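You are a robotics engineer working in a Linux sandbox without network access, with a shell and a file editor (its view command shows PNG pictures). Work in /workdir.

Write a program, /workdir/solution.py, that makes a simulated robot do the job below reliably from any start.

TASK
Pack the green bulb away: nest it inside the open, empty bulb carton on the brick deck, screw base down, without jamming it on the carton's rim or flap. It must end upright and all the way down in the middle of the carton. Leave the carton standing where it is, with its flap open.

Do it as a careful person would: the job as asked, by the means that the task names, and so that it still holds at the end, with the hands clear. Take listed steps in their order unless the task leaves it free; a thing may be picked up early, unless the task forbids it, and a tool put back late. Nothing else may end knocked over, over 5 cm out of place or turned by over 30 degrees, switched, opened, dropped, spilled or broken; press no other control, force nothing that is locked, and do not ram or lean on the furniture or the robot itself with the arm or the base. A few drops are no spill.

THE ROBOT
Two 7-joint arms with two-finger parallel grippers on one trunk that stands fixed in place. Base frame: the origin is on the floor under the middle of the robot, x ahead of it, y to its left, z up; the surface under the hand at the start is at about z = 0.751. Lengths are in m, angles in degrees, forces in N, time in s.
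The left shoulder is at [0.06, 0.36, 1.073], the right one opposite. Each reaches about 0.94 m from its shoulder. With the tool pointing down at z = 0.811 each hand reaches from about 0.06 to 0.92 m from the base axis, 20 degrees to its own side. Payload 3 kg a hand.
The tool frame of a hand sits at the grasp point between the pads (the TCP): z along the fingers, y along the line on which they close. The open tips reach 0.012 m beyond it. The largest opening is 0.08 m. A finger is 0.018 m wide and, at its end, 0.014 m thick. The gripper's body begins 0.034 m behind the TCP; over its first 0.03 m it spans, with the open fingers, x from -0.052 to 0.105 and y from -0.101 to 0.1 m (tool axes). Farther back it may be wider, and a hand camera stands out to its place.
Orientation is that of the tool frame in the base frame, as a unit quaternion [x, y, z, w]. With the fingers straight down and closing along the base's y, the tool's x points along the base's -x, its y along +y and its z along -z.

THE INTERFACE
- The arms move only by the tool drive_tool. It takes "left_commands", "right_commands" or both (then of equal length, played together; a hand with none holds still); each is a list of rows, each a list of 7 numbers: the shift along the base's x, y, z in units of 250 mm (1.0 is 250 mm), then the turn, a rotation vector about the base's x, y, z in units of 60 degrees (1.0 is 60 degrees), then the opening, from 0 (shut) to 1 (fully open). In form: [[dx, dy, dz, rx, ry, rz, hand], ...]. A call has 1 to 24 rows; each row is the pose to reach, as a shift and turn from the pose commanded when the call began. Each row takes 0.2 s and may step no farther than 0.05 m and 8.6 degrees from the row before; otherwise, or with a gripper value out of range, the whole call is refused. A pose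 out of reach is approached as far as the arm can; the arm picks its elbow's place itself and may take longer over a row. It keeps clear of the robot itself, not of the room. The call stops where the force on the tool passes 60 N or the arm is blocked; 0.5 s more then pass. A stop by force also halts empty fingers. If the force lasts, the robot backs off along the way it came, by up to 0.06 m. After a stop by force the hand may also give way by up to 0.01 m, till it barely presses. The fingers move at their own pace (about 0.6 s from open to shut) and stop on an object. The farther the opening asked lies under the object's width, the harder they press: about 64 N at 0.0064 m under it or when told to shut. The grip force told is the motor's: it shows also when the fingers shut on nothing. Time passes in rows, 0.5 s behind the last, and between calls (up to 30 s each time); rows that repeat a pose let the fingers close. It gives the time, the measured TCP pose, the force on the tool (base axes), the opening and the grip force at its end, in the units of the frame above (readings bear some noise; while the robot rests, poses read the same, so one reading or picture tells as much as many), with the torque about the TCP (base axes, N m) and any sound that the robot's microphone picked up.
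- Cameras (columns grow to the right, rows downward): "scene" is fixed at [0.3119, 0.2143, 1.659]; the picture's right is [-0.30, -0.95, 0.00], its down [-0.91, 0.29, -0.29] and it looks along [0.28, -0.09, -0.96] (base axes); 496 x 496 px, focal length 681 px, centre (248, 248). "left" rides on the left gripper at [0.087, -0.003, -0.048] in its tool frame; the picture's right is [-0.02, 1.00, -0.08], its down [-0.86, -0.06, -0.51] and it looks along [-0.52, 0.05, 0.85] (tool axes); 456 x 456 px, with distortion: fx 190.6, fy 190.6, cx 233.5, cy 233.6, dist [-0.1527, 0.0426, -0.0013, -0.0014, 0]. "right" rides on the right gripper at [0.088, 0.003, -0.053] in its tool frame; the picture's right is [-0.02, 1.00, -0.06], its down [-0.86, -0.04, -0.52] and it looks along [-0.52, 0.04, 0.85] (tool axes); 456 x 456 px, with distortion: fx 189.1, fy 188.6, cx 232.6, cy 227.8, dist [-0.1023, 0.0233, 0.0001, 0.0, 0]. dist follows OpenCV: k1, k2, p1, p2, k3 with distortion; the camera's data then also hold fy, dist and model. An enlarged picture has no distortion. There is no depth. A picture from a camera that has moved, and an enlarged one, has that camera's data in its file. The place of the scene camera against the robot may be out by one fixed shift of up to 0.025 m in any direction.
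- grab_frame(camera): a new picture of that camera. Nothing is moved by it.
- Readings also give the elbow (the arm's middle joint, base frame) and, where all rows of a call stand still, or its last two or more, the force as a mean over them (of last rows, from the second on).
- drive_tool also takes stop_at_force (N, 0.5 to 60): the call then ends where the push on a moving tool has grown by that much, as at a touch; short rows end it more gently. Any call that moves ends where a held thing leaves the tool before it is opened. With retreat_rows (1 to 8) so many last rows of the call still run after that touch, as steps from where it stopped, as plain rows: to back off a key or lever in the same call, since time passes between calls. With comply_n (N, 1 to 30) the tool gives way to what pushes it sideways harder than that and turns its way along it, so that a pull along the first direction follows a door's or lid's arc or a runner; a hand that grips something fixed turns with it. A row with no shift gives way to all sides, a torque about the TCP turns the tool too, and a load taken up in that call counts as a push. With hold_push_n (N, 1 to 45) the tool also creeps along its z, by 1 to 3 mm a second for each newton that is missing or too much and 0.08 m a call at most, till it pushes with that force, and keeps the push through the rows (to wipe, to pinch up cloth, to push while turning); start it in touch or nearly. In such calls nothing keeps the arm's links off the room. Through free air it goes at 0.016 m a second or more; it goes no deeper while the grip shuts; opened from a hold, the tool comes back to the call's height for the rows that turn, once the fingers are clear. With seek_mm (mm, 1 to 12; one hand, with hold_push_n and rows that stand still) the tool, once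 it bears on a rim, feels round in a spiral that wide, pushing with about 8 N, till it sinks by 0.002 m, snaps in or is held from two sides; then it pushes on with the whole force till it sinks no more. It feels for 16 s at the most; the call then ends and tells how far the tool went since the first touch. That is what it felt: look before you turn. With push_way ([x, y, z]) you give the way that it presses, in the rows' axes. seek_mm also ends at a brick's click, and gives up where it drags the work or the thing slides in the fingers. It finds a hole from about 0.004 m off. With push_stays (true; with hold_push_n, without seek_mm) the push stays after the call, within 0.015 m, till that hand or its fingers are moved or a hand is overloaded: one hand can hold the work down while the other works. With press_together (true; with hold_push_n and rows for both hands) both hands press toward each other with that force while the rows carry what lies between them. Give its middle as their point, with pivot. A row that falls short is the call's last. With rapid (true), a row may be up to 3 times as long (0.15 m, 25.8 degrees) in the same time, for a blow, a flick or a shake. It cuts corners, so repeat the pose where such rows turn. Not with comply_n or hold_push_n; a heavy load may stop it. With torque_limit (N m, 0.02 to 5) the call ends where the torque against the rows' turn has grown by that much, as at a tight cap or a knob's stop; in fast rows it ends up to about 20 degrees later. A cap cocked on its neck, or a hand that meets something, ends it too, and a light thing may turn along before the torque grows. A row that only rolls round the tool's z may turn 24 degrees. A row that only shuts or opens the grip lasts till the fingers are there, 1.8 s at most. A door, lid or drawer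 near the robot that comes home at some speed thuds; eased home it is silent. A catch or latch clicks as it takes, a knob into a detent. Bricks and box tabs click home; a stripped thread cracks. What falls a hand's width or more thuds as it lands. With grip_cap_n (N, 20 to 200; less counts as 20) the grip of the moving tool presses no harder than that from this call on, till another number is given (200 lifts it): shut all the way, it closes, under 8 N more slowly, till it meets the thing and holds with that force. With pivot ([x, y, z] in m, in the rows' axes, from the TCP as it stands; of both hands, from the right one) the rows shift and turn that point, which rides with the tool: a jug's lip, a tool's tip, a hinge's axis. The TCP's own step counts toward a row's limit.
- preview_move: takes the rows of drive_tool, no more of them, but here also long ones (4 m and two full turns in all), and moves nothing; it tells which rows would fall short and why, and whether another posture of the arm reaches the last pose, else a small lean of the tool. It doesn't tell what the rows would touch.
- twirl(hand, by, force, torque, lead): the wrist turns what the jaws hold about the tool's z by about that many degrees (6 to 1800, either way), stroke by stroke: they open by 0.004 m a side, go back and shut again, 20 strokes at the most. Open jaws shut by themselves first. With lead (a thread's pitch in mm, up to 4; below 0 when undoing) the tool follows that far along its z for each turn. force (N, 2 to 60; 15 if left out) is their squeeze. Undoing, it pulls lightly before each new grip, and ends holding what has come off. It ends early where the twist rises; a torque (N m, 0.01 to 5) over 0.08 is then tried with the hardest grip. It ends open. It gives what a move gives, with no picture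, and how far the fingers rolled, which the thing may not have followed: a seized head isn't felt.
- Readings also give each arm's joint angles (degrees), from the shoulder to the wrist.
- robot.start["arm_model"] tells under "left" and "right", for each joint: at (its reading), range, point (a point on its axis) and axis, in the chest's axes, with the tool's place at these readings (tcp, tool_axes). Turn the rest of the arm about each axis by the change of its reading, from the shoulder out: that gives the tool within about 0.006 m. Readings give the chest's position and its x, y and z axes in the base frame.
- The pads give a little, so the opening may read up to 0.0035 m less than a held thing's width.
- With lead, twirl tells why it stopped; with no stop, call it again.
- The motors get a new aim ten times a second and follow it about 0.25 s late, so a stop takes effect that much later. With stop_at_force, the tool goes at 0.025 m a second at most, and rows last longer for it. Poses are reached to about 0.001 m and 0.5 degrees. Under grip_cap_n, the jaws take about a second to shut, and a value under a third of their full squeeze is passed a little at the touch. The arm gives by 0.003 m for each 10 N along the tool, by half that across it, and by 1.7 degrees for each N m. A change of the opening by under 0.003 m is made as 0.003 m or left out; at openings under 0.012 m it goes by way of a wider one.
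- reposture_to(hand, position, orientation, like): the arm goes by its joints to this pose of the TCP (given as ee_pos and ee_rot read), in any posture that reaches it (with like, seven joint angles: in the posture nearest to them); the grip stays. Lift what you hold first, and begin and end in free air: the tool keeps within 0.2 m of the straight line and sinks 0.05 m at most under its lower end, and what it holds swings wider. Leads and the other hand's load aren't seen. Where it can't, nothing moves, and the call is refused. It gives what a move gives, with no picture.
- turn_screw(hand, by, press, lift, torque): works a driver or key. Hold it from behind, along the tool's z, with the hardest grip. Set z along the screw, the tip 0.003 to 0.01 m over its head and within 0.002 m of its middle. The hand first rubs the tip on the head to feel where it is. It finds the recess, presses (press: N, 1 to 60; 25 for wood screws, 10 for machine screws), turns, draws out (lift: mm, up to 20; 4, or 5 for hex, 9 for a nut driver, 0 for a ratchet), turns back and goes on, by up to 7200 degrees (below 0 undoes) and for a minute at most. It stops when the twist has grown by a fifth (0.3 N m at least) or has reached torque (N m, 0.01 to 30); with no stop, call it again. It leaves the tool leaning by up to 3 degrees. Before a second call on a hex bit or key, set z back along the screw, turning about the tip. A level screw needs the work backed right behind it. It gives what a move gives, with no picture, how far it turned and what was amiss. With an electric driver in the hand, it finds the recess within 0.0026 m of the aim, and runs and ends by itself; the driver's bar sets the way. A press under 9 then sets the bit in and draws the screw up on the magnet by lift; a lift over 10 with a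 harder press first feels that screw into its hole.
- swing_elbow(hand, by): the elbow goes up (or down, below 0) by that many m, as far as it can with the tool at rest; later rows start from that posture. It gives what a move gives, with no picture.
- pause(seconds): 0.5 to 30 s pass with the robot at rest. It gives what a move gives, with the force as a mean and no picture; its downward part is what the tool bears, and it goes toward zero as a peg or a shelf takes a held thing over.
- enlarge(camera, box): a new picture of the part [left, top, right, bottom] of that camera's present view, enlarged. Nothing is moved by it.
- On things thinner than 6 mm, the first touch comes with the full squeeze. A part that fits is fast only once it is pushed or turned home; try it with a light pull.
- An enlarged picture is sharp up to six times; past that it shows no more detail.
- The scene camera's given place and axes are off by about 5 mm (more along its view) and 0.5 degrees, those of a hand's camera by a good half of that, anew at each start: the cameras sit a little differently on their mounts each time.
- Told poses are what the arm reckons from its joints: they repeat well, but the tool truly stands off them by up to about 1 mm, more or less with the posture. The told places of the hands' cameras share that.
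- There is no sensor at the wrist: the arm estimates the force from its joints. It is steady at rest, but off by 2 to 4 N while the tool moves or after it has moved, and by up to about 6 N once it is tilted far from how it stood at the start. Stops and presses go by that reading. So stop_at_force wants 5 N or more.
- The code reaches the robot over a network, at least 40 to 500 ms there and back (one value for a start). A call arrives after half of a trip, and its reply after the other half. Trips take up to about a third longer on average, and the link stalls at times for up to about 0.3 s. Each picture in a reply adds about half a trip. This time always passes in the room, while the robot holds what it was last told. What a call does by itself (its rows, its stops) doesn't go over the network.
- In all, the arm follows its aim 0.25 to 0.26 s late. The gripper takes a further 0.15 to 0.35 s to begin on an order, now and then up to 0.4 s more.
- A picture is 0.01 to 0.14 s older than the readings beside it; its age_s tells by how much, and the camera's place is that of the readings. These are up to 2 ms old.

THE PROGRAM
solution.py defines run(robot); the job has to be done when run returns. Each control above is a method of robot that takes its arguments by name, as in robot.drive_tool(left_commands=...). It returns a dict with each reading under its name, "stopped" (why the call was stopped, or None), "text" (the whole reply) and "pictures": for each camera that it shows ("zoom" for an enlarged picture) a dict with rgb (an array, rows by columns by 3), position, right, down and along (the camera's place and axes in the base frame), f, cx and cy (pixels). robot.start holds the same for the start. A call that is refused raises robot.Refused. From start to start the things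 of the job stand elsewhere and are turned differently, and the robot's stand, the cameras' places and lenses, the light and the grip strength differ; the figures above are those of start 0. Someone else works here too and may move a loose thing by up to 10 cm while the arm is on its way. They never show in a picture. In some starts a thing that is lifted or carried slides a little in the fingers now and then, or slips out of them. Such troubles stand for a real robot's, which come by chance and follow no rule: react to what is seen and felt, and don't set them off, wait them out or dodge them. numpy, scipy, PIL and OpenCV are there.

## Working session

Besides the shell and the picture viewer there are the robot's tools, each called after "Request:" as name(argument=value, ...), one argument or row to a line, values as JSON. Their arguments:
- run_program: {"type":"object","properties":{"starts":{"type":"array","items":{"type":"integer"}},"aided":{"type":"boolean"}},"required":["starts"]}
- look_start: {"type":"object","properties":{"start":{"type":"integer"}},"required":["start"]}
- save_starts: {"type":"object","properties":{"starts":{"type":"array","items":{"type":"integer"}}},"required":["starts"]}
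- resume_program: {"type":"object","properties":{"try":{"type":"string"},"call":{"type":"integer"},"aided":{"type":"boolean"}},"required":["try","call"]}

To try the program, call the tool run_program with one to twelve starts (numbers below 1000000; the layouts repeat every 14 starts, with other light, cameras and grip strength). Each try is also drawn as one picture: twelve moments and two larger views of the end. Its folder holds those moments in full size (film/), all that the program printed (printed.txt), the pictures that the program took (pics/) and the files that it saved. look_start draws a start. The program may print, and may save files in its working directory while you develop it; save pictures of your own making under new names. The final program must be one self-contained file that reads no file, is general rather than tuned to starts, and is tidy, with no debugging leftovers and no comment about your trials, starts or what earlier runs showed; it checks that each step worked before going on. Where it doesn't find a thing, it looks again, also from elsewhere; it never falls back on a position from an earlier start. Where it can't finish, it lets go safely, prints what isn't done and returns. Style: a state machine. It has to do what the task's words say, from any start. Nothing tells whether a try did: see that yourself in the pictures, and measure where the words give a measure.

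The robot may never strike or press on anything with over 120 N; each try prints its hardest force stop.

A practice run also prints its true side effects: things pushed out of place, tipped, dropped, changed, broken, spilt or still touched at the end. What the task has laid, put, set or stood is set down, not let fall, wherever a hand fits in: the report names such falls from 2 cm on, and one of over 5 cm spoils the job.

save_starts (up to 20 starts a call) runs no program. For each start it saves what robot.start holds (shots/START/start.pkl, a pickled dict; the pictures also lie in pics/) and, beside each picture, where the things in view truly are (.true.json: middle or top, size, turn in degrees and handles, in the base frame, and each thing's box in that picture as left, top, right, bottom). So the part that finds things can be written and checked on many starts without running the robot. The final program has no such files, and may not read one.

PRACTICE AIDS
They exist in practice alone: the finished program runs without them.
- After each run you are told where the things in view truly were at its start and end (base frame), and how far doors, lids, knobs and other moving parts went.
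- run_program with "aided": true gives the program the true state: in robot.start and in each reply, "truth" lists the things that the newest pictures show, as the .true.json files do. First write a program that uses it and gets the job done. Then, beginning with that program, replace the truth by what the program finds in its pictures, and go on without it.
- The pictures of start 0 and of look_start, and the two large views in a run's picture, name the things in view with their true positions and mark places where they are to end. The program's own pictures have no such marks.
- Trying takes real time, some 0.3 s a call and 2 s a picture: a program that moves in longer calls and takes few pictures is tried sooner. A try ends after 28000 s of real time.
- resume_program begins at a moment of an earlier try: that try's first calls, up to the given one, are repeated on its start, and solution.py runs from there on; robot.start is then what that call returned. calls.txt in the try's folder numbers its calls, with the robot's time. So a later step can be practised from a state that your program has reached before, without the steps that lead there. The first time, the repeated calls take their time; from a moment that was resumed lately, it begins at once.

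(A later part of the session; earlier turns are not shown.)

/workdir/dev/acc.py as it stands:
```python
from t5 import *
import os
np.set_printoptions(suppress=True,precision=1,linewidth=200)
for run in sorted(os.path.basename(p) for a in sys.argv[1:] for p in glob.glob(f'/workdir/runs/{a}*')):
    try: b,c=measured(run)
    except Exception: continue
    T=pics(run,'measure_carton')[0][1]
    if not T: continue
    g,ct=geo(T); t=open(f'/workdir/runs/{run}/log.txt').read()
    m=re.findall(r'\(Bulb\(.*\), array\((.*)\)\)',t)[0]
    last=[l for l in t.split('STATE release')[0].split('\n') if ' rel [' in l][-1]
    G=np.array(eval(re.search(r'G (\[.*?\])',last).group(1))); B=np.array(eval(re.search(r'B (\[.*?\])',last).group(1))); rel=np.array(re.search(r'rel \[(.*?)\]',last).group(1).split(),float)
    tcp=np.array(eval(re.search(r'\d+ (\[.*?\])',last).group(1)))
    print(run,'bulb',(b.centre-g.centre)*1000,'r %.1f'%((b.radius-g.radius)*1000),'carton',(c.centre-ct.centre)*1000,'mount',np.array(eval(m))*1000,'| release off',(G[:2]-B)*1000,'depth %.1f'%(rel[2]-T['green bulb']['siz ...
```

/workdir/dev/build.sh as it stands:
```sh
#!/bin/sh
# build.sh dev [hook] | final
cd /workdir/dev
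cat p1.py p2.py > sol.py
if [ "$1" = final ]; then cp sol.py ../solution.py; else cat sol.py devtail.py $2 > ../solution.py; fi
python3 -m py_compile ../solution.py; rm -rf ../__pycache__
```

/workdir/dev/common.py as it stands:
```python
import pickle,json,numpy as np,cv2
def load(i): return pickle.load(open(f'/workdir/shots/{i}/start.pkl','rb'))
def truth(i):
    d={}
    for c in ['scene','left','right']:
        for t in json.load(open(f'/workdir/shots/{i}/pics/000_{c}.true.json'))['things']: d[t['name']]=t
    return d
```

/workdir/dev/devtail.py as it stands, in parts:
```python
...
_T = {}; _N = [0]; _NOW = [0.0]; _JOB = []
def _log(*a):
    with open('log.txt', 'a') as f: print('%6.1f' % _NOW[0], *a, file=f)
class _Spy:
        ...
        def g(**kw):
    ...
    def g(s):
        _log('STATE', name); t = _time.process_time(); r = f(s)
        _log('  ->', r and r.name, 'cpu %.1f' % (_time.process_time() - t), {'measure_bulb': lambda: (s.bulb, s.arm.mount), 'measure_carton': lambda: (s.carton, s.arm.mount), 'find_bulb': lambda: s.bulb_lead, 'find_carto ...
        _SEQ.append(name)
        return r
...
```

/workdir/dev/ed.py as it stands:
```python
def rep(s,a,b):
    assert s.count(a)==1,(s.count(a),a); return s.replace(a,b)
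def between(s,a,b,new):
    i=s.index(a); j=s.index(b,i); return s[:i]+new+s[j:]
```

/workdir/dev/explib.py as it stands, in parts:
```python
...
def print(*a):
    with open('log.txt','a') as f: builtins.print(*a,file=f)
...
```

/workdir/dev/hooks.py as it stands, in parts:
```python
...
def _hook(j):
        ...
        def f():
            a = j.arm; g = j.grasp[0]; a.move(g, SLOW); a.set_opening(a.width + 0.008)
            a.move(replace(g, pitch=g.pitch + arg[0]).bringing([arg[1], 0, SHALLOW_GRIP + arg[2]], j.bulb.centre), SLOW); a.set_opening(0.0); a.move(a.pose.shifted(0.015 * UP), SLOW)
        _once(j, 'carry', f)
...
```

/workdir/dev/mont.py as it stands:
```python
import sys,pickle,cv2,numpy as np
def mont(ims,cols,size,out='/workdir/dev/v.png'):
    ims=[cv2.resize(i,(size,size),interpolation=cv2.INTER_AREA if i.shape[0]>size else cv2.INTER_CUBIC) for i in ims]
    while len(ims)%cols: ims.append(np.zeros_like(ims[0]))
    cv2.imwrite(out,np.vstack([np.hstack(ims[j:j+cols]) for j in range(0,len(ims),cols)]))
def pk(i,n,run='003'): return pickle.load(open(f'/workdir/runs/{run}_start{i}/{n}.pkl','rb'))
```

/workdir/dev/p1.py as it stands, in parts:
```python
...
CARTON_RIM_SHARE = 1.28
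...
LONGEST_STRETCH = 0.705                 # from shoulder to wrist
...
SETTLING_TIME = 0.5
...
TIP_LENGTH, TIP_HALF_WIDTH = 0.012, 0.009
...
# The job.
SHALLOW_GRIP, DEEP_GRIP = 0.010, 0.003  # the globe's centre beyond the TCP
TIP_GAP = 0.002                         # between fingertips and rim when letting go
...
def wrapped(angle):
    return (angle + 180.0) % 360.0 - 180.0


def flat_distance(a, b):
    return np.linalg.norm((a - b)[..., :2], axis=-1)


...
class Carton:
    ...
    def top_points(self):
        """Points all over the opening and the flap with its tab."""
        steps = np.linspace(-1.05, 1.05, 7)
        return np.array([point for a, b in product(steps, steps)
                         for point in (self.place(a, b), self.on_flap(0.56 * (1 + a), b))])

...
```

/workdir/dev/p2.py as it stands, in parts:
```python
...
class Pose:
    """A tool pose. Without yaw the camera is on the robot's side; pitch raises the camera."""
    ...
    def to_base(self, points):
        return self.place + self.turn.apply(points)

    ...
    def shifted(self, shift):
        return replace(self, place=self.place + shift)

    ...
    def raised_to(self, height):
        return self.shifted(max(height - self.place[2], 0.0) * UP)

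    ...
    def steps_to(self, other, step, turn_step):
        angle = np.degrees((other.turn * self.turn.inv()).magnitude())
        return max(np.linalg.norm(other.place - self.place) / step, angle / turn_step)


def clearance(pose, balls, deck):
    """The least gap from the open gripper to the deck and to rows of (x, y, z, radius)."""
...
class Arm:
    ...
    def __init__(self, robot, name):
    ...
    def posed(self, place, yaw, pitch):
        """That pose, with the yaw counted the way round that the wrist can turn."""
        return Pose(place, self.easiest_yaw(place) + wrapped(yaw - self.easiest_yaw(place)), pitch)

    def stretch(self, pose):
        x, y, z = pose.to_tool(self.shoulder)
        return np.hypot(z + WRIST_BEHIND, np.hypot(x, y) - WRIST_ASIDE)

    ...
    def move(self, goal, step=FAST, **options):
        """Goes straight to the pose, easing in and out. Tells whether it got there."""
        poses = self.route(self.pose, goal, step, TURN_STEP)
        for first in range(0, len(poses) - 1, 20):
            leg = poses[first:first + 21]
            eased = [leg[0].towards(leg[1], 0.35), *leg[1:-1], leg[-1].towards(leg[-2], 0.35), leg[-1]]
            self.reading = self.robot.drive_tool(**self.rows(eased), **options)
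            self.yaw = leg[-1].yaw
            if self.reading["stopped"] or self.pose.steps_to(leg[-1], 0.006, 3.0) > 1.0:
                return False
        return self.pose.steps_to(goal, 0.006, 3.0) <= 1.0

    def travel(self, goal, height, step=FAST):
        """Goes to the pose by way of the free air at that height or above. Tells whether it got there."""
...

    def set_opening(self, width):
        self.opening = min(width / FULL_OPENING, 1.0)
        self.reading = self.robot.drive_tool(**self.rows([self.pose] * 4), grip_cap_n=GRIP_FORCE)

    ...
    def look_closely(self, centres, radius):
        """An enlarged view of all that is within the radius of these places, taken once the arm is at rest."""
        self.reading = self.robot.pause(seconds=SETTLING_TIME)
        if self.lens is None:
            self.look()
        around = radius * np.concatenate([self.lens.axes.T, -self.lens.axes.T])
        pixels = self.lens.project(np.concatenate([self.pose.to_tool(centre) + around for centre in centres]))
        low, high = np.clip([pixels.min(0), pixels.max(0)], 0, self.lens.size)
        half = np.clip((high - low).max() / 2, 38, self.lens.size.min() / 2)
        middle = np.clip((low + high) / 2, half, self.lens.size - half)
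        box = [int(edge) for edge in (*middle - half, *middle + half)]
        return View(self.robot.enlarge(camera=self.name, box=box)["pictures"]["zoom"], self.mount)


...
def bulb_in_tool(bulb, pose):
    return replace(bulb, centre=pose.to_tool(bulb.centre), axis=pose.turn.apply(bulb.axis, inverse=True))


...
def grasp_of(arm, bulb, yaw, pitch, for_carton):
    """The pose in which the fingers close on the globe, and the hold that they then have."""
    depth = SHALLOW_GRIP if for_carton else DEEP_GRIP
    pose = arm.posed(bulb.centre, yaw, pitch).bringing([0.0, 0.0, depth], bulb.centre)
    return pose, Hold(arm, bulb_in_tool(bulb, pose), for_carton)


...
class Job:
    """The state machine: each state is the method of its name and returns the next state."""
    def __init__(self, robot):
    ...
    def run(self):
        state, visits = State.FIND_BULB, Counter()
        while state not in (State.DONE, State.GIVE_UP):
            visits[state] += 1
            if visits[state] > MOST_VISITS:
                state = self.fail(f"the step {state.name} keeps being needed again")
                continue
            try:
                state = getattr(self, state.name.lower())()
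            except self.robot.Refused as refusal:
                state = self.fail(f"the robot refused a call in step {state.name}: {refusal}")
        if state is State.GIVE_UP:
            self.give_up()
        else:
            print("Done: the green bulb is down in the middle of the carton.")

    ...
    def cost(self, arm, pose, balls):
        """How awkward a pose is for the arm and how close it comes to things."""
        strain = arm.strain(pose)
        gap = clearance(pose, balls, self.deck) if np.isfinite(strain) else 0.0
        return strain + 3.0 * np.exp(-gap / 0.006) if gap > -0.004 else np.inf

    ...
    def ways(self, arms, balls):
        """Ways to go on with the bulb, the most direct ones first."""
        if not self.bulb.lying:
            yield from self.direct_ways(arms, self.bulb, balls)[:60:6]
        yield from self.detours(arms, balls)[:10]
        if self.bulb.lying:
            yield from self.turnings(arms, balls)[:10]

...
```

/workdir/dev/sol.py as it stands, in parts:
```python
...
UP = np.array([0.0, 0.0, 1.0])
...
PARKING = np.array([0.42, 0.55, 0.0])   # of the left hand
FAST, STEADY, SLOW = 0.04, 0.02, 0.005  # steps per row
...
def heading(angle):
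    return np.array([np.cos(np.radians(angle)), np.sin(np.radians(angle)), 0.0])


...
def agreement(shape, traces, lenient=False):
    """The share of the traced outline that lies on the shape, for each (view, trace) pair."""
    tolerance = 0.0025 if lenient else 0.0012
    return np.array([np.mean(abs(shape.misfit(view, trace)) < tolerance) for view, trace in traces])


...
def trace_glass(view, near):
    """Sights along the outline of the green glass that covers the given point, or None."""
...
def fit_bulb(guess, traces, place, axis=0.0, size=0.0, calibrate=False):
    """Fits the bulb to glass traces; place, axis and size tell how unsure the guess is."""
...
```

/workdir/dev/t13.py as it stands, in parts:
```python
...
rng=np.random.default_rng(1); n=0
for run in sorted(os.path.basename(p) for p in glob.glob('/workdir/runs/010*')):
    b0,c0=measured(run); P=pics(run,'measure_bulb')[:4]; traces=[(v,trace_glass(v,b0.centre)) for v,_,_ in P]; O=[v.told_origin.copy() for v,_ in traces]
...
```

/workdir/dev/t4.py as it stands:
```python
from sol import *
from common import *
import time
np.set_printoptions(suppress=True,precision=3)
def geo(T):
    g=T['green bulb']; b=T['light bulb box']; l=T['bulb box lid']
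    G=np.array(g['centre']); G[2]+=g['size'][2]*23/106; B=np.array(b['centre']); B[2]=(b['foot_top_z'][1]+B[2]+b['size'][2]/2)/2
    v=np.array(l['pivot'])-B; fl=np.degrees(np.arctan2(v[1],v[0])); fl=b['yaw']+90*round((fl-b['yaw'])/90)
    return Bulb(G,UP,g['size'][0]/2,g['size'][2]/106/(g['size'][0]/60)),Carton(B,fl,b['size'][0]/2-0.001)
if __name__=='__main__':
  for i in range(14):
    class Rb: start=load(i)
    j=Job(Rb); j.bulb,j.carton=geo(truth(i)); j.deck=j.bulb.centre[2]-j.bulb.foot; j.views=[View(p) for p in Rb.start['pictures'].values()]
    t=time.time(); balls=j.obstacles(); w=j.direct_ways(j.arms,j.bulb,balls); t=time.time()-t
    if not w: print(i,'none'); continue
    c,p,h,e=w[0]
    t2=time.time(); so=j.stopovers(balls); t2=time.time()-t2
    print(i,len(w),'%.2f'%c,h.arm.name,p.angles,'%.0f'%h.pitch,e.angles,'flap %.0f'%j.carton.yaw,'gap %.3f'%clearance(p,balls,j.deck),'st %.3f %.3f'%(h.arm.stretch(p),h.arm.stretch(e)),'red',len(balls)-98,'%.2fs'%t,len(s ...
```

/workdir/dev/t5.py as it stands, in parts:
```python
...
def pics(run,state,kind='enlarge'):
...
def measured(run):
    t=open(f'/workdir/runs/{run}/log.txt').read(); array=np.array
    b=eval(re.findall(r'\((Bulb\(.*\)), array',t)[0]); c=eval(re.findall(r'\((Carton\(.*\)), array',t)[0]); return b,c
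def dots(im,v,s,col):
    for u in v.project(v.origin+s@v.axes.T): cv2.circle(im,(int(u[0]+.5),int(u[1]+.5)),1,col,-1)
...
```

```bash
cd /workdir/dev; sed -n '/STATE approach/,/STATE nest/p' ../runs/011_start13/log.txt | cut -c1-200; echo; for f in ../runs/0{06,08,09,10,11}*/log.txt; do echo -n "$(basename $(dirname $f)): "; awk '/STATE grip/{n++} n==1' $f | sed '/STATE find_bulb\|STATE measure_bulb\|HOOK/q' | grep -o "tilt [0-9]* B" | tr -d 'tilB\n'; echo; done
```

```text
  53.1 STATE approach
  57.2    #31 right 9 [0.6655, -0.3354, 0.9084] [-15.   0.   0.] [-1.2, 0.9, -0.5] 0.0801 G [0.666, -0.336, 0.756] rel [ -1.   -1.  152.4] tilt 0 B [0.714, -0.099] 
  57.2    #32 grab_frame {'camera': 'right'}
  57.2       cartons [(0.03, [0.758, -0.242], 115.0), (0.02, [0.758, -0.242], 295.0), (0.02, [0.74, -0.256], 275.0)]
  59.6    #34 enlarge {'camera': 'right', 'box': [143, 104, 308, 269]}
  59.6       fit Bulb d [-0.2  0.2  0.7] q [1.] tilt 0.0
  64.3    #35 right 6 [0.6662, -0.3353, 0.8331] [-15.   0.   0.] [-0.8, 0.6, 1.0] 0.0801 G [0.666, -0.336, 0.756] rel [-0.  -0.9 77.1] tilt 0 B [0.714, -0.099] 
  65.8    #37 enlarge {'camera': 'right', 'box': [108, 135, 342, 369]}
  65.8       fit Bulb d [-0.1  0.6 -0.2] q [0.89] tilt 0.0
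  69.2    #38 right 5 [0.6657, -0.3357, 0.7879] [-15.  -0.  -0.] [-1.7, -0.8, 1.6] 0.0801 G [0.666, -0.336, 0.756] rel [-0.3  0.  31.9] tilt 0 B [0.714, -0.099] 
  70.7    #40 enlarge {'camera': 'right', 'box': [75, 154, 377, 456]}
  70.7       fit Bulb d [-0.1  0.8 -0.3] q [0.99] tilt 0.0
  70.7   -> GRIP cpu 0.3 
  70.7 STATE grip
  74.4    #41 right 4 [0.6657, -0.3358, 0.7882] [-15.  -0.  -0.] [-1.9, -0.8, 1.8] 0.0536 G [0.666, -0.336, 0.756] rel [-0.3  0.1 32.2] tilt 0 B [0.714, -0.099] 
  75.9    #43 enlarge {'camera': 'right', 'box': [75, 154, 377, 456]}
  75.9       fit Bulb d [-0.4  1.  -0.1] q [0.8] tilt 0.0
  75.9       swing 4.0
  78.8    #44 right 6 [0.6658, -0.3358, 0.8033] [-15.  -0.  -0.] [-1.5, 1.2, -1.4] 0.0536 G [0.666, -0.336, 0.772] rel [-0.2  0.  31.3] tilt 0 B [0.714, -0.099] 
  78.8   -> CARRY cpu 0.0 
  78.8 HOOK carry
  78.8 STATE carry
  81.9    #45 right 10 [0.6653, -0.3358, 0.9477] [-15.  -0.  -0.] [-1.3, -0.2, -1.0] 0.053 G [0.666, -0.335, 0.916] rel [-0.4  1.1 31.7] tilt 3 B [0.714, -0.099] 
  85.8    #46 right 14 [0.7266, -0.1065, 0.9468] [-21.  -0.   0.] [-0.9, -0.8, -1.3] 0.0528 G [0.728, -0.105, 0.915] rel [-0.6  1.8 31.8] tilt 4 B [0.714, -0.099] 
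  85.8   -> NEST cpu 0.1 
  85.8 STATE nest

006_start0:  0  0  0  0  0  0  1  0  0  0  0  0  0 
006_start1:  0  0  0  0  1  1  0  1  0  0  0  0  0 
006_start11:  0  0  0  0  0  0  0  0  0  0  0  0 
006_start3:  0  0  0  0  0  0  0  0  0  0  0  0 
006_start7:  0  0  0  1  0  0  1  0  0  0  0  0  0  0  0  0  0 
006_start8:  0  0  0  0  0  0  0  0  0  0  0  0 
008_start0:  0  0  0  0  0  1  0  0  0  0  0  0 
008_start12:  0  0 
008_start2:  0  0 
008_start4:  0  0 
008_start6:  0  0 
008_start7:  0  0  0  0  0  0  0  0 
009_start0:  0  0 
009_start10:  0  0 
009_start12:  0  0 
009_start3:  0  0 
009_start5:  0  0 
009_start8:  0  0 
010_start100012:  0  0  0  0  0  0  0  0  0  0  0  0 
010_start12:  0  0  0  0  0  0  0  0  0  0  0  0 
010_start200005:  0  0  0  0  0  0  0  0  0  0  0  0  0 
010_start300007:  0  0  0  0  0  2  2  2  0  0  0  0  0 
010_start400010:  0  0  0  1  1  1  1  0  0  0  0  0 
010_start500003:  0  0  0  0  0  0  0  0  0  0  0  0  0 
010_start600013:  0  0  0  0  0  0  0  0  0  0  0  0  0 
010_start700000:  0  0  0  0  0  0  0  0  0  0  0  0 
011_start10:  0  0 
011_start11:  0  0  0  0  0  0  0  0  0  0 
011_start12:  0  0 
011_start13:  0  0 
011_start8:  0  0 
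011_start9:  0  0 
```

```bash
cd /workdir/dev; cat > t14.py <<'E'
from t5 import *
from common import truth
import os
print([round((lambda g,c:(c.centre[2]-g.centre[2])*1000)(*geo(truth(i))),1) for i in range(14)])
ims=[]
for run in ['011_start13']+sorted(os.path.basename(p) for p in glob.glob('/workdir/runs/010*')):
    b,c=measured(run); out=[]
    for k,(v,T,pose) in enumerate(pics(run,'grip')+pics(run,'nest')):
        e=replace(b,centre=pose.to_base([0,0,0.01])); s=trace_glass(v,e.centre); tr=[(v,s)]
        f,_=fit_bulb(e,tr,0.003,0.15); t=bulb_in_tool(f,pose)
        out.append('%d: p %.1f r %.1f q %.2f'%(T['green bulb']['tilt'],np.degrees(t.axis[0]),np.degrees(t.axis[1]),agreement(f,tr)[0]))
        if run in('011_start13','010_start300007'):
            im=np.uint8(v.rgb[:,:,::-1]).copy(); dots(im,v,s,(0,255,255)); ims.append(im)
    print(run,' | '.join(out))
mont(ims,4,456)
E
python3 t14.py
```

```text
[np.float64(37.5), np.float64(38.0), np.float64(38.0), np.float64(41.6), np.float64(36.1), np.float64(36.9), np.float64(37.4), np.float64(32.3), np.float64(38.6), np.float64(33.9), np.float64(36.9), np.float64(34.7), np.float64(38.2), np.float64(36.0)]
011_start13 0: p 0.7 r 0.2 q 0.80 | 4: p 2.3 r -3.6 q 0.68 | 4: p 4.6 r -0.1 q 0.73 | 4: p 4.4 r -0.4 q 0.73
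010_start100012 0: p 1.8 r 1.5 q 0.68 | 0: p -0.9 r 0.4 q 0.58 | 0: p 1.6 r 0.4 q 0.62 | 0: p -0.1 r -3.8 q 0.64
010_start12 0: p 9.3 r -3.3 q 0.74 | 0: p 9.8 r -5.3 q 0.68 | 0: p 6.8 r 7.7 q 0.67 | 0: p 3.5 r -2.7 q 0.60
010_start200005 0: p 11.1 r -1.3 q 0.76 | 0: p 0.9 r -1.3 q 0.70 | 0: p 0.9 r -0.2 q 0.74 | 0: p 0.3 r -0.0 q 0.81
010_start300007 0: p 11.3 r -6.0 q 0.71 | 2: p 2.0 r 0.4 q 0.79 | 2: p 1.6 r 0.0 q 0.82 | 2: p 0.6 r -0.9 q 0.79
010_start400010 0: p 12.1 r 3.5 q 0.70 | 1: p -1.2 r 1.2 q 0.58 | 1: p 1.2 r 1.8 q 0.67 | 1: p 3.0 r -0.5 q 0.61
010_start500003 0: p 11.2 r 1.9 q 0.86 | 0: p 11.1 r -0.6 q 0.82 | 0: p 10.9 r -1.6 q 0.83 | 0: p 12.0 r 4.3 q 0.80
010_start600013 0: p 10.2 r -1.9 q 0.74 | 0: p 0.5 r -1.9 q 0.79 | 0: p 0.1 r 1.0 q 0.89 | 0: p -0.1 r 0.6 q 0.84
010_start700000 0: p 7.5 r -4.9 q 0.73 | 0: p 7.1 r -3.0 q 0.67 | 0: p 9.2 r -1.4 q 0.63 | 1: p 13.2 r -1.9 q 0.60
```

View /workdir/dev/v.png

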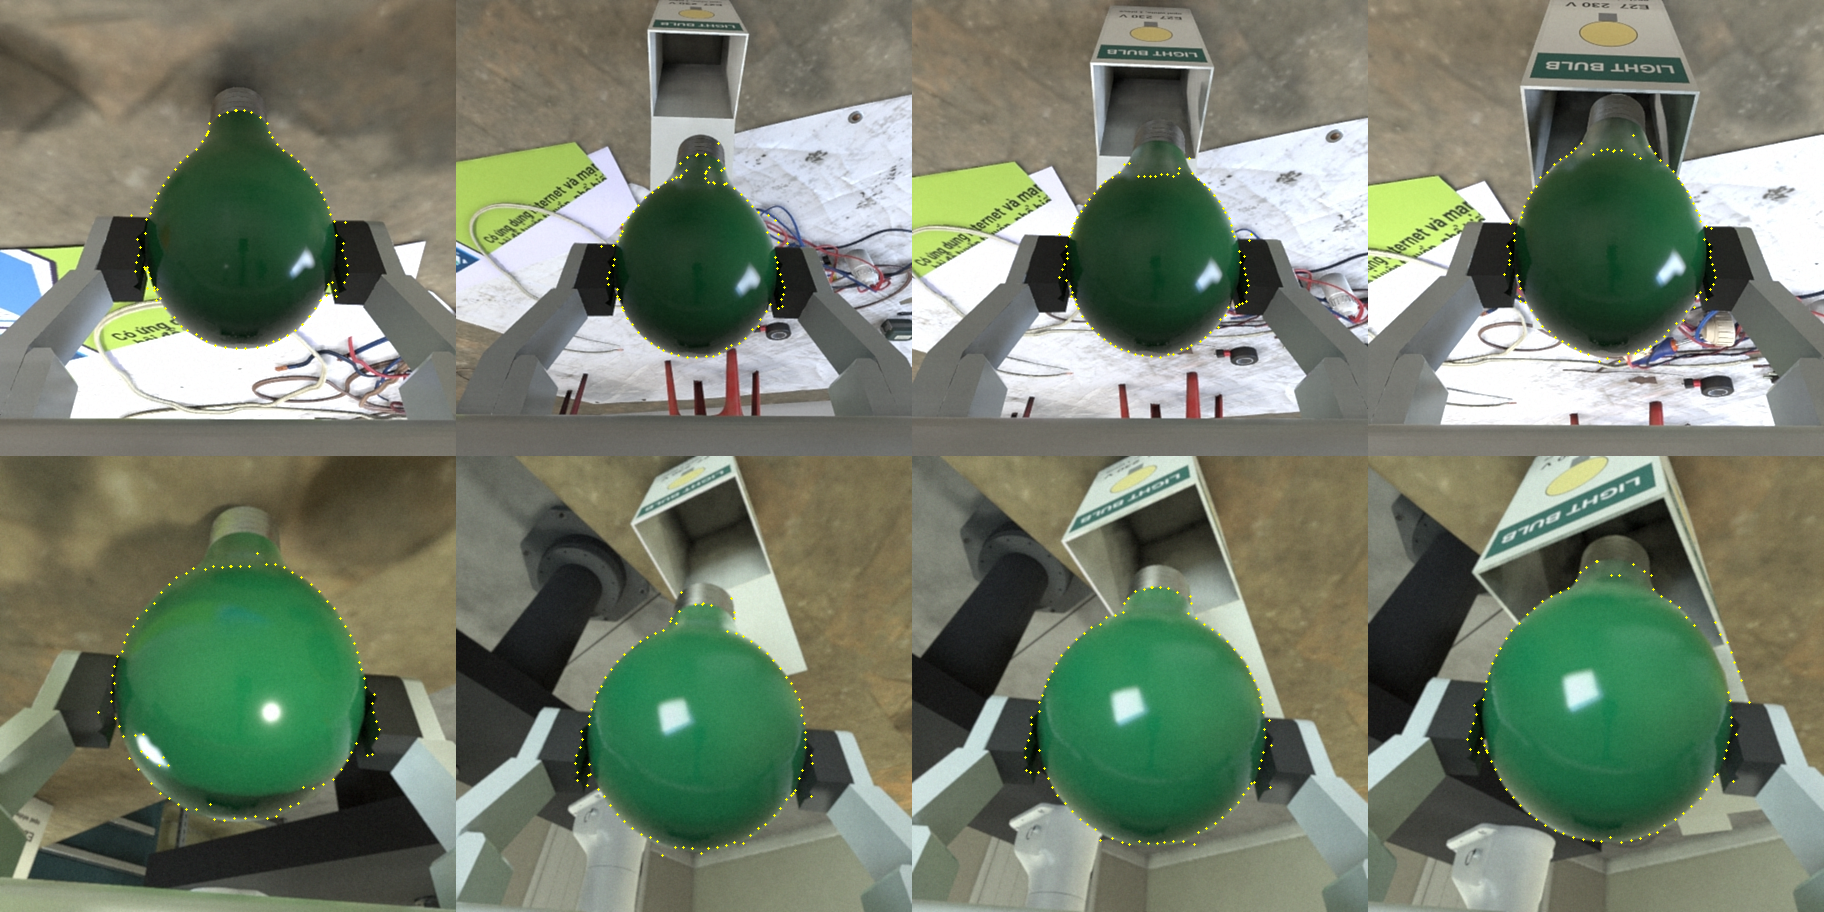

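```bash
cd /workdir/dev; sed -i 's/^SHALLOW_GRIP, DEEP_GRIP = 0.010, 0.003/SHALLOW_GRIP, DEEP_GRIP = 0.006, 0.003/' p1.py; ./build.sh dev; cat > tilts.sh <<'E'
for f in ../runs/$1*/log.txt; do echo -n "$(basename $(dirname $f)): "; sed -n '/STATE grip/,$p' $f | grep -o "0\.0[0-9]* G .*tilt [0-9]* B" | sed 's/ G .*tilt /:/; s/ B//' | tr '\n' ' '; echo; done
E
```

```text
(no output)
```

Request:
run_program(
  starts=[13,300007,400010,3],
  aided=true,
)

```text
start 13: the program ran to its end; ended at 114 s after 62 calls; force stops 0; side effects: none; picture: runs/012_start13/film.png
truly, at the start (base frame, m): green bulb middle [0.666, -0.336, 0.756], turned 77.0 degrees; light bulb box middle [0.714, -0.099, 0.76], turned -111.0 degrees; bulb box lid middle [0.768, -0.12, 0.829], turned to 150.0 degrees (shut 0.0, open 150.0); red bulb middle [0.629, -0.482, 0.756], turned -96.0 degrees
truly, at the end (base frame, m): green bulb middle [0.714, -0.096, 0.758], turned 72.0 degrees; light bulb box middle [0.715, -0.098, 0.76], turned -111.0 degrees; bulb box lid middle [0.768, -0.118, 0.829], turned to 150.0 degrees (shut 0.0, open 150.0); long red wire middle [1.029, -0.14, 0.718]; thin blue wire middle [1.054, -0.082, 0.716]; blackened bulb middle [0.718, 0.429, 0.792], turned -96.0 degrees; short blue wire end middle [1.006, -0.297, 0.709], turned -44.0 degrees; bright blue wire middle [1.069, -0.08, 0.717]; short blue wire middle [1.077, -0.101, 0.721]; pale red wire middle [1.079, -0.097, 0.715]; looped blue wire middle [1.083, -0.141, 0.71]; taped brown cord middle [1.071, -0.244, 0.712]; looped red wire middle [1.114, -0.112, 0.722]; red bulb middle [0.629, -0.482, 0.756], turned -96.0 degrees; ribbed cream lamp holder middle [1.122, -0.089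, 0.725], turned 157.0 degrees
truly, parts that move: bulb box lid turns from 0 (shut) to 150 (open) degrees: 150 at the start, 150 to 150 on the way, 150 at the end; test clamp lid turns from 0 (shut) to 100 (open) degrees: -0 at the start, -0 to -0 on the way, -0 at the end
Done: the green bulb is down in the middle of the carton.
FB MB FC MC P A G C N R V 112.6

start 300007: the program ran to its end; ended at 92 s after 63 calls; force stops 0; side effects: none; picture: runs/012_start300007/film.png
truly, at the start (base frame, m): green bulb middle [0.743, -0.281, 0.827], turned -45.0 degrees; light bulb box middle [0.643, 0.127, 0.831], turned 169.0 degrees; bulb box lid middle [0.63, 0.062, 0.906], turned to 150.0 degrees (shut 0.0, open 150.0); red bulb middle [0.717, -0.383, 0.827], turned -85.0 degrees
truly, at the end (base frame, m): green bulb middle [0.645, 0.125, 0.829], turned 47.0 degrees; light bulb box middle [0.644, 0.126, 0.831], turned 168.0 degrees; bulb box lid middle [0.63, 0.061, 0.906], turned to 150.0 degrees (shut 0.0, open 150.0); blackened bulb middle [0.61, 0.695, 0.865], turned -85.0 degrees; test clamp lid middle [0.615, 0.577, 0.811], turned to -0.0 degrees (shut 0.0, open 100.0)
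truly, parts that move: bulb box lid turns from 0 (shut) to 150 (open) degrees: 150 at the start, 150 to 150 on the way, 150 at the end; test clamp lid turns from 0 (shut) to 100 (open) degrees: -0 at the start, -0 to -0 on the way, -0 at the end
Done: the green bulb is down in the middle of the carton.
FB MB FC MC P A G C N R V 91.4

start 400010: the program ran to its end; ended at 104 s after 62 calls; force stops 0; side effects: none; picture: runs/012_start400010/film.png
truly, at the start (base frame, m): green bulb middle [0.628, 0.079, 0.822], turned -76.0 degrees; light bulb box middle [0.701, 0.253, 0.826], turned -19.0 degrees; red bulb middle [0.677, -0.206, 0.822], turned -84.0 degrees; bulb box lid middle [0.722, 0.314, 0.9], turned to 150.0 degrees (shut 0.0, open 150.0); test clamp lid middle [0.567, 0.61, 0.807], turned to -0.0 degrees (shut 0.0, open 100.0)
truly, at the end (base frame, m): green bulb middle [0.705, 0.251, 0.824], turned -21.0 degrees; light bulb box middle [0.703, 0.25, 0.826], turned -18.0 degrees; bulb box lid middle [0.723, 0.312, 0.9], turned to 150.0 degrees (shut 0.0, open 150.0); taped-off cord end middle [0.93, 0.124, 0.774], turned -117.0 degrees; test clamp lid middle [0.567, 0.61, 0.807], turned to -0.0 degrees (shut 0.0, open 100.0); thin blue wire middle [1.056, 0.245, 0.778]; long red wire middle [1.046, 0.173, 0.782]; bright blue wire middle [1.078, 0.249, 0.78]
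truly, parts that move: bulb box lid turns from 0 (shut) to 150 (open) degrees: 150 at the start, 150 to 150 on the way, 150 at the end; test clamp lid turns from 0 (shut) to 100 (open) degrees: -0 at the start, -0 to -0 on the way, -0 at the end
Done: the green bulb is down in the middle of the carton.
FB MB FC MC P A G C N R V 103.4

start 3: the program ran to its end; ended at 94 s after 62 calls; force stops 0; side effects: none; picture: runs/012_start3/film.png
truly, at the start (base frame, m): green bulb middle [0.719, -0.047, 0.894], turned 7.0 degrees; light bulb box middle [0.767, 0.165, 0.898], turned -106.0 degrees; red bulb middle [0.652, -0.204, 0.894], turned -88.0 degrees; bulb box lid middle [0.83, 0.146, 0.978], turned to 150.0 degrees (shut 0.0, open 150.0); test clamp lid middle [0.67, 0.579, 0.877], turned to -0.0 degrees (shut 0.0, open 100.0)
truly, at the end (base frame, m): green bulb middle [0.767, 0.166, 0.896], turned 5.0 degrees; light bulb box middle [0.767, 0.165, 0.898], turned -106.0 degrees; bulb box lid middle [0.83, 0.146, 0.978], turned to 150.0 degrees (shut 0.0, open 150.0); taped-off cord end middle [0.982, 0.04, 0.841], turned -79.0 degrees; long red wire middle [1.116, 0.111, 0.85]; red bulb middle [0.652, -0.204, 0.894], turned -88.0 degrees
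truly, parts that move: bulb box lid turns from 0 (shut) to 150 (open) degrees: 150 at the start, 150 to 150 on the way, 150 at the end; test clamp lid turns from 0 (shut) to 100 (open) degrees: -0 at the start, -0 to -0 on the way, -0 at the end
Done: the green bulb is down in the middle of the carton.
FB MB FC MC P A G C N R V 93.7
```

```bash
cd /workdir/dev; bash tilts.sh 012; python3 acc.py 012; python3 margins.py 012
```

```text
012_start13: 0.0533:0 0.0533:0 0.0533:0 0.0533:0 0.0533:0 0.0533:0 0.0533:0 0.0603:0 0.0603:0 0.0801:0 0.0801:0 0.0801:0 
012_start3: 0.0598:0 0.0598:0 0.0598:0 0.0598:1 0.0598:0 0.0598:0 0.0596:0 0.0666:0 0.0666:0 0.0797:0 0.0797:0 0.0797:0 
012_start300007: 0.0618:0 0.0618:0 0.0618:0 0.0618:1 0.0618:1 0.0618:1 0.0618:1 0.0618:1 0.0688:0 0.0688:0 0.0798:0 0.0798:0 0.0798:0 
012_start400010: 0.0605:0 0.0605:0 0.0605:0 0.0605:1 0.0605:1 0.0605:1 0.0605:1 0.0675:0 0.0675:0 0.0799:0 0.0799:0 0.0799:0 
012_start13 bulb [-0.2  0.4  0.8] r -0.2 carton [ 0.2 -0.2  0.5] mount [-3.5  0.3  1.2 -0.8  1.8  0.4] | release off [ 0. -1.] depth 6.5 tipgap 2.5 tilt 0
012_start3 bulb [ 0.  -0.4 -0.6] r -0.3 carton [-0.2 -0.2 -0.3] mount [-1.7  1.1 -0.1 -3.  -4.8 -1.5] | release off [0. 0.] depth 6.4 tipgap 1.9 tilt 0
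012_start300007 bulb [-0.3  0.6 -0.4] r 0.5 carton [-0.2  0.6 -0.1] mount [-1.3  1.3  3.9  3.  -3.4 -0.8] | release off [1. 0.] depth 6.4 tipgap 1.3 tilt 1
012_start400010 bulb [0.5 0.3 0.2] r 0.1 carton [0.2 0.3 0. ] mount [-3.9  0.2  3.9  2.8 -0.3 -1.3] | release off [0. 0.] depth 7.0 tipgap 2.0 tilt 1
012_start13 bq 0.89 find 0.58/4 conf 0.38 cq 1.00 app xy 0.6 z 0.9 q 0.90 hand q 0.72 sw [4, 4, 4, 3] nest 0.3 q 1.00 ver [-1.   3.1  5.6] [1.] 
012_start3 bq 0.93 find 0.29/4 conf 0.46 cq 1.00 app xy 1.6 z 1.9 q 0.84 hand q 0.84 sw [4, 4, 4, 4] nest 0.4 q 1.00 ver [-0.7  0.8  5.4] [0.73] 
012_start300007 bq 1.00 find 0.50/4 conf 0.51 cq 0.88 app xy 1.5 z 1.0 q 0.81 hand q 0.78 sw [3, 3, 3, 2] nest 0.6 q 1.00 ver [ 2.4 -1.4  3.7] [0.89] 
012_start400010 bq 0.99 find 0.38/4 conf 0.43 cq 1.00 app xy 1.0 z 0.5 q 0.84 hand q 0.67 sw [2, 3, 4, 2] nest 0.6 q 1.00 ver [ 4.1 -2.8  6.2] [1.] 
```

```bash
cd /workdir/dev; python3 - <<'E'
from ed import *
s=open('p1.py').read()
s=between(s,'SHALLOW_GRIP, DEEP_GRIP','TIP_GAP','''DEEP_GRIP = 0.003                       # the globe's centre beyond the TCP
SHALLOW_GRIPS = (0.006, 0.010)          # the same for the way into the carton: least and most
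LONGEST_FALL = 0.045                    # from the fingertips to the carton's floor
''')
open('p1.py','w').write(s)
s=open('p2.py').read()
s=rep(s,'''    depth = SHALLOW_GRIP if for_carton else DEEP_GRIP
''','''    fall_from_tcp = CARTON_RIM_SHARE * bulb.crown + TIP_LENGTH
    depth = np.clip(fall_from_tcp - LONGEST_FALL, *SHALLOW_GRIPS) if for_carton else DEEP_GRIP
''')
s=rep(s,'''        self.reading = self.robot.pause(seconds=SETTLING_TIME)
''','''        self.settle()
''')
s=rep(s,'''> 1.0:
                return False
        return self.pose.steps_to(goal''','''> 1.0:
                self.settle()
                return False
        return self.pose.steps_to(goal''')
s=rep(s,'''    def set_opening(self''','''    def settle(self):
        self.reading = self.robot.pause(seconds=SETTLING_TIME)

    def set_opening(self''')
open('p2.py','w').write(s)
s=open('hooks.py').read()
s=s.replace('SHALLOW_GRIP +','SHALLOW_GRIPS[0] +')
open('hooks.py','w').write(s)
E
./build.sh final; python3 - <<'E'
import sys; sys.path.insert(0,'/workdir/dev')
from t4 import *
for i in range(14):
    g,c=geo(truth(i)); s=load(i); r=np.array(truth(i)['red bulb']['centre'])
    print(i,g.centre,c.centre,'flap %.0f'%wrapped(c.yaw),'d %.3f'%flat_distance(g.centre,c.centre),'flapgap %.3f'%flat_distance(c.top_points(),g.centre).min(),'red %.3f'%flat_distance(r,g.centre),'%.3f'%flat_distance(r,c.centre),'chest',s['chest position'][2],'deck %.3f'%(g.centre[2]-g.foot))
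E
cat > t15.py <<'E'
from t4 import *
import sys
from multiprocessing import Pool
def one(seed):
    rng=np.random.default_rng(seed); i=rng.integers(14)
    class Rb: start=load(i)
    j=Job(Rb); b,c=geo(truth(i))
    while True:
        b.centre[:2]=rng.uniform([0.54,-0.36],[0.79,0.2]); c.centre[:2]=rng.uniform([0.56,-0.22],[0.80,0.3]); c.yaw=rng.uniform(-180,180)
        red=np.append(rng.uniform([0.58,-0.5],[0.73,-0.08]),b.centre[2])
        if flat_distance(c.top_points(),b.centre).min()>0.045 and flat_distance(red,b.centre)>0.09 and flat_distance(c.top_points(),red).min()>0.045: break
    j.bulb,j.carton=b,c; j.deck=b.centre[2]-b.foot
    balls=np.array([[*p,0] for p in c.top_points()]+[[*red,b.radius]])
    near=min(j.arms,key=lambda a:a.stretch(Pose(b.centre))); arms=[near]
    if near.stretch(Pose(c.centre))>=LONGEST_STRETCH-0.02:
        o=min(j.arms,key=lambda a:a.stretch(Pose(c.centre))); arms+=[o]*(o is not near)
    w=next(j.ways(arms,balls),None); both=next(j.ways(j.arms,balls),None)
    kind=lambda w:'none' if w is None else 'direct' if w[2].for_carton else 'detour'
    return kind(w),kind(both),w and (round(float(w[0]),1),round(float(clearance(w[1],balls,j.deck)),3),w[1].pitch,round(float(wrapped(w[3].yaw-c.yaw)))),i,b.centre.round(2),c.centre.round(2),round(c.yaw),round(flat_distance(c.top_points(),b.centre).min(),3)
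if __name__=='__main__':
    R=Pool(4).map(one,range(600))
    print(Counter(r[:2] for r in R)); print(Counter(r[2][2] for r in R if r[0]=='direct'),Counter(abs(r[2][3]) for r in R if r[0]=='direct'),np.percentile([r[2][1] for r in R if r[2]],[0,1,2,5,10]))
    for r in R:
        if r[0]=='none': print(r)
E
time python3 t15.py
```

```text
0 [0.585 0.119 0.827] [0.59  0.258 0.864] flap 13 d 0.139 flapgap 0.099 red 0.286 0.423 chest 1.0729 deck 0.752
1 [ 0.743 -0.281  0.85 ] [0.643 0.127 0.888] flap -101 d 0.420 flapgap 0.311 red 0.105 0.515 chest 1.073 deck 0.774
2 [0.628 0.079 0.845] [0.7   0.253 0.883] flap 71 d 0.188 flapgap 0.153 red 0.289 0.460 chest 1.073 deck 0.769
3 [ 0.719 -0.047  0.919] [0.767 0.165 0.961] flap -16 d 0.217 flapgap 0.182 red 0.171 0.387 chest 1.0729 deck 0.836
4 [ 0.58  -0.178  0.792] [0.741 0.151 0.828] flap -16 d 0.366 flapgap 0.332 red 0.220 0.551 chest 1.073 deck 0.720
5 [ 0.571 -0.112  0.819] [ 0.682 -0.039  0.856] flap -73 d 0.133 flapgap 0.091 red 0.203 0.231 chest 1.073 deck 0.746
6 [0.557 0.126 0.834] [ 0.632 -0.136  0.871] flap -172 d 0.273 flapgap 0.235 red 0.427 0.185 chest 1.073 deck 0.759
7 [ 0.563 -0.247  0.713] [0.787 0.139 0.745] flap 143 d 0.446 flapgap 0.413 red 0.155 0.567 chest 1.073 deck 0.648
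8 [ 0.685 -0.034  0.861] [0.668 0.064 0.9  ] flap -1 d 0.099 flapgap 0.066 red 0.162 0.252 chest 1.0731 deck 0.784
9 [0.662 0.017 0.749] [ 0.638 -0.188  0.783] flap 29 d 0.206 flapgap 0.140 red 0.399 0.196 chest 1.073 deck 0.682
10 [ 0.612 -0.02   0.823] [ 0.733 -0.054  0.86 ] flap 94 d 0.126 flapgap 0.087 red 0.320 0.270 chest 1.0729 deck 0.750
11 [0.678 0.1   0.778] [0.728 0.205 0.813] flap 17 d 0.116 flapgap 0.071 red 0.194 0.306 chest 1.0732 deck 0.709
12 [ 0.773 -0.175  0.832] [0.655 0.064 0.87 ] flap 31 d 0.267 flapgap 0.230 red 0.209 0.424 chest 1.0729 deck 0.757
13 [ 0.666 -0.336  0.777] [ 0.714 -0.099  0.813] flap -21 d 0.242 flapgap 0.207 red 0.151 0.392 chest 1.0729 deck 0.707
Counter({('direct', 'direct'): 566, ('detour', 'detour'): 33, ('none', 'none'): 1})
Counter({0: 442, -10: 62, -20: 35, 10: 19, 20: 8}) Counter({0: 381, 15: 132, 30: 53}) [0.001 0.004 0.007 0.01  0.014]
('none', 'none', None, np.int64(9), array([0.77, 0.06, 0.75]), array([ 0.77, -0.1 ,  0.78]), 85, np.float64(0.072))
real	0m29.846s
user	0m58.525s
sys	0m0.315s
```

```bash
cd /workdir/dev; grep -h -- "-> APPROACH" ../runs/0{06,07,10,12}*/log.txt | grep -o "pitch=[-0-9]*" | sort | uniq -c; cat >> hooks.py <<'E'
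    if kind == 'place':
        g = _T['green bulb']; G = np.array(g['centre']); G[2] += g['size'][2] * 23 / 106
        to = np.array([arg[0], arg[1], G[2]]); a = j.arms[arg[2]]; o = j.arms[1 - arg[2]]; homes = [x.pose for x in j.arms]; h = G[2] + 0.19
        o.travel(Pose(PARKING * o.mirror).raised_to(j.start_height), j.start_height)
        a.travel(a.posed(G + 0.006 * UP, arg[3], 0), h); a.set_opening(0.0)
        a.travel(a.posed(to + 0.016 * UP, arg[4], 0), h); a.move(a.pose.shifted(-0.0105 * UP), SLOW); a.set_opening(0.08)
        a.travel(homes[arg[2]], h); o.travel(homes[1 - arg[2]], h); a.settle(); j.robot.start = a.reading
        _log('STAGED'); j.__init__(j.robot)
    if kind == 'force':
        dw = j.direct_ways; ne = j.nestings
        j.direct_ways = lambda *a: [w for w in dw(*a) if w[1].pitch == arg[0]]
        j.nestings = lambda *a: [w for w in ne(*a) if abs(wrapped(w[1].yaw - j.carton.yaw - arg[1])) < 1]
E
cat > t16.py <<'E'
from t4 import *
S={}
for i,dist,ang in ((2,0.15,180-0),(6,0.125,-35),(9,0.15,5),(10,0.085,180),(5,0.12,-50),(4,0.085,-100),(13,None,0),(7,0.15,0)):
    class Rb: start=load(i)
    j=Job(Rb); b,c=geo(truth(i)); j.bulb,j.carton=b,c; j.deck=b.centre[2]-b.foot; red=np.append(truth(i)['red bulb']['centre'][:2],b.centre[2])
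    balls=np.array([[*p,0] for p in c.top_points()]+[[*red,b.radius]])
    if i==2: dist,ang=0.09,160
    to=c.centre+dist*heading(c.yaw+ang) if dist else red+0.075*heading(70); to[2]=b.centre[2]
    best=min((( j.cost(a,a.posed(b.centre+0.006*UP,y0,0),balls)+j.cost(a,a.posed(to+0.006*UP,y1,0),balls),k,y0,y1) for k,a in enumerate(j.arms) for y0 in range(0,360,30) for y1 in range(0,360,15)))
    j.bulb=replace(b,centre=to); w=next(j.ways(j.arms,balls))
    print(i,to,best,'stagegap %.3f'%clearance(j.arms[best[1]].posed(to+0.006*UP,best[3],0),balls,j.deck),'flapgap %.3f'%flat_distance(c.top_points(),to).min(),w[1].angles,w[2].for_carton,'%.3f'%clearance(w[1],balls,j.deck))
    S[i]=('place',round(float(to[0]),3),round(float(to[1]),3),*best[1:])
S[0]=('force',20,-30); S[3]=('force',-20,30)
open('h.py','w').write(open('hooks.py').read()+'_SCEN=%r\n'%S)
E
python3 t16.py
```

```text
     25 pitch=0
      3 pitch=10
2 [0.643 0.183 0.845] (np.float64(2.152255041010704), 0, 330, 255) stagegap 0.002 flapgap 0.050 [ 45. -10.   0.] True 0.010
6 [ 0.521 -0.079  0.834] (np.float64(inf), 0, 0, 0) stagegap -0.036 flapgap 0.037 [-60. -20.   0.] True 0.007
9 [ 0.762 -0.104  0.749] (np.float64(1.5929693043088324), 1, 30, 210) stagegap 0.009 flapgap 0.061 [210.   0.   0.] True 0.009
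10 [ 0.739 -0.139  0.823] (np.float64(1.8305725472351213), 1, 0, 60) stagegap 0.003 flapgap 0.054 [ 90. -10.   0.] True 0.014
5 [ 0.617 -0.14   0.819] (np.float64(2.0554237295433975), 1, 30, 15) stagegap 0.002 flapgap 0.056 [ 15. -10.   0.] True 0.011
4 [0.704 0.075 0.792] (np.float64(1.6604779424916638), 0, 270, 15) stagegap 0.004 flapgap 0.053 [ 45. -10.   0.] True 0.011
13 [ 0.655 -0.412  0.777] (np.float64(0.38740261842571183), 1, 0, 45) stagegap 0.013 flapgap 0.282 [30.  0.  0.] True 0.013
7 [0.667 0.229 0.713] (np.float64(inf), 0, 0, 0) stagegap -0.023 flapgap 0.060 [-30.   0.   0.] True 0.004
```

```bash
cd /workdir/dev; sed -i 's/arg\[3\], 0)/arg[3], arg[5])/; s/arg\[4\], 0)/arg[4], arg[5])/' hooks.py; python3 - <<'E'
s=open('/workdir/dev/t16.py').read()
s=s.replace(',(7,0.15,0)','').replace('y0,0)','y0,p)').replace('y1,0)','y1,p)').replace('k,y0,y1) for','k,y0,y1,p) for p in (0,-10,-20) for').replace('best[3],0)','best[3],best[4])')
open('/workdir/dev/t16.py','w').write(s)
E
python3 t16.py; ./build.sh dev h.py
```

```text
2 [0.643 0.183 0.845] (np.float64(0.11590228173728), 1, 60, 60, -20) stagegap 0.021 flapgap 0.050 [ 45. -10.   0.] True 0.010
6 [ 0.521 -0.079  0.834] (np.float64(1.312387886470046), 0, 300, 300, -20) stagegap 0.005 flapgap 0.037 [-60. -20.   0.] True 0.007
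9 [ 0.762 -0.104  0.749] (np.float64(1.5929693043088324), 1, 30, 210, 0) stagegap 0.009 flapgap 0.061 [210.   0.   0.] True 0.009
10 [ 0.739 -0.139  0.823] (np.float64(0.07786079919232824), 1, 0, 90, -20) stagegap 0.024 flapgap 0.054 [ 90. -10.   0.] True 0.014
5 [ 0.617 -0.14   0.819] (np.float64(0.1524440267264521), 1, 30, 15, -20) stagegap 0.018 flapgap 0.056 [ 15. -10.   0.] True 0.011
4 [0.704 0.075 0.792] (np.float64(0.08461986117617097), 1, 90, 60, -20) stagegap 0.022 flapgap 0.053 [ 45. -10.   0.] True 0.011
13 [ 0.655 -0.412  0.777] (np.float64(0.2917195486076175), 1, 330, 285, -10) stagegap 0.023 flapgap 0.282 [30.  0.  0.] True 0.013
```

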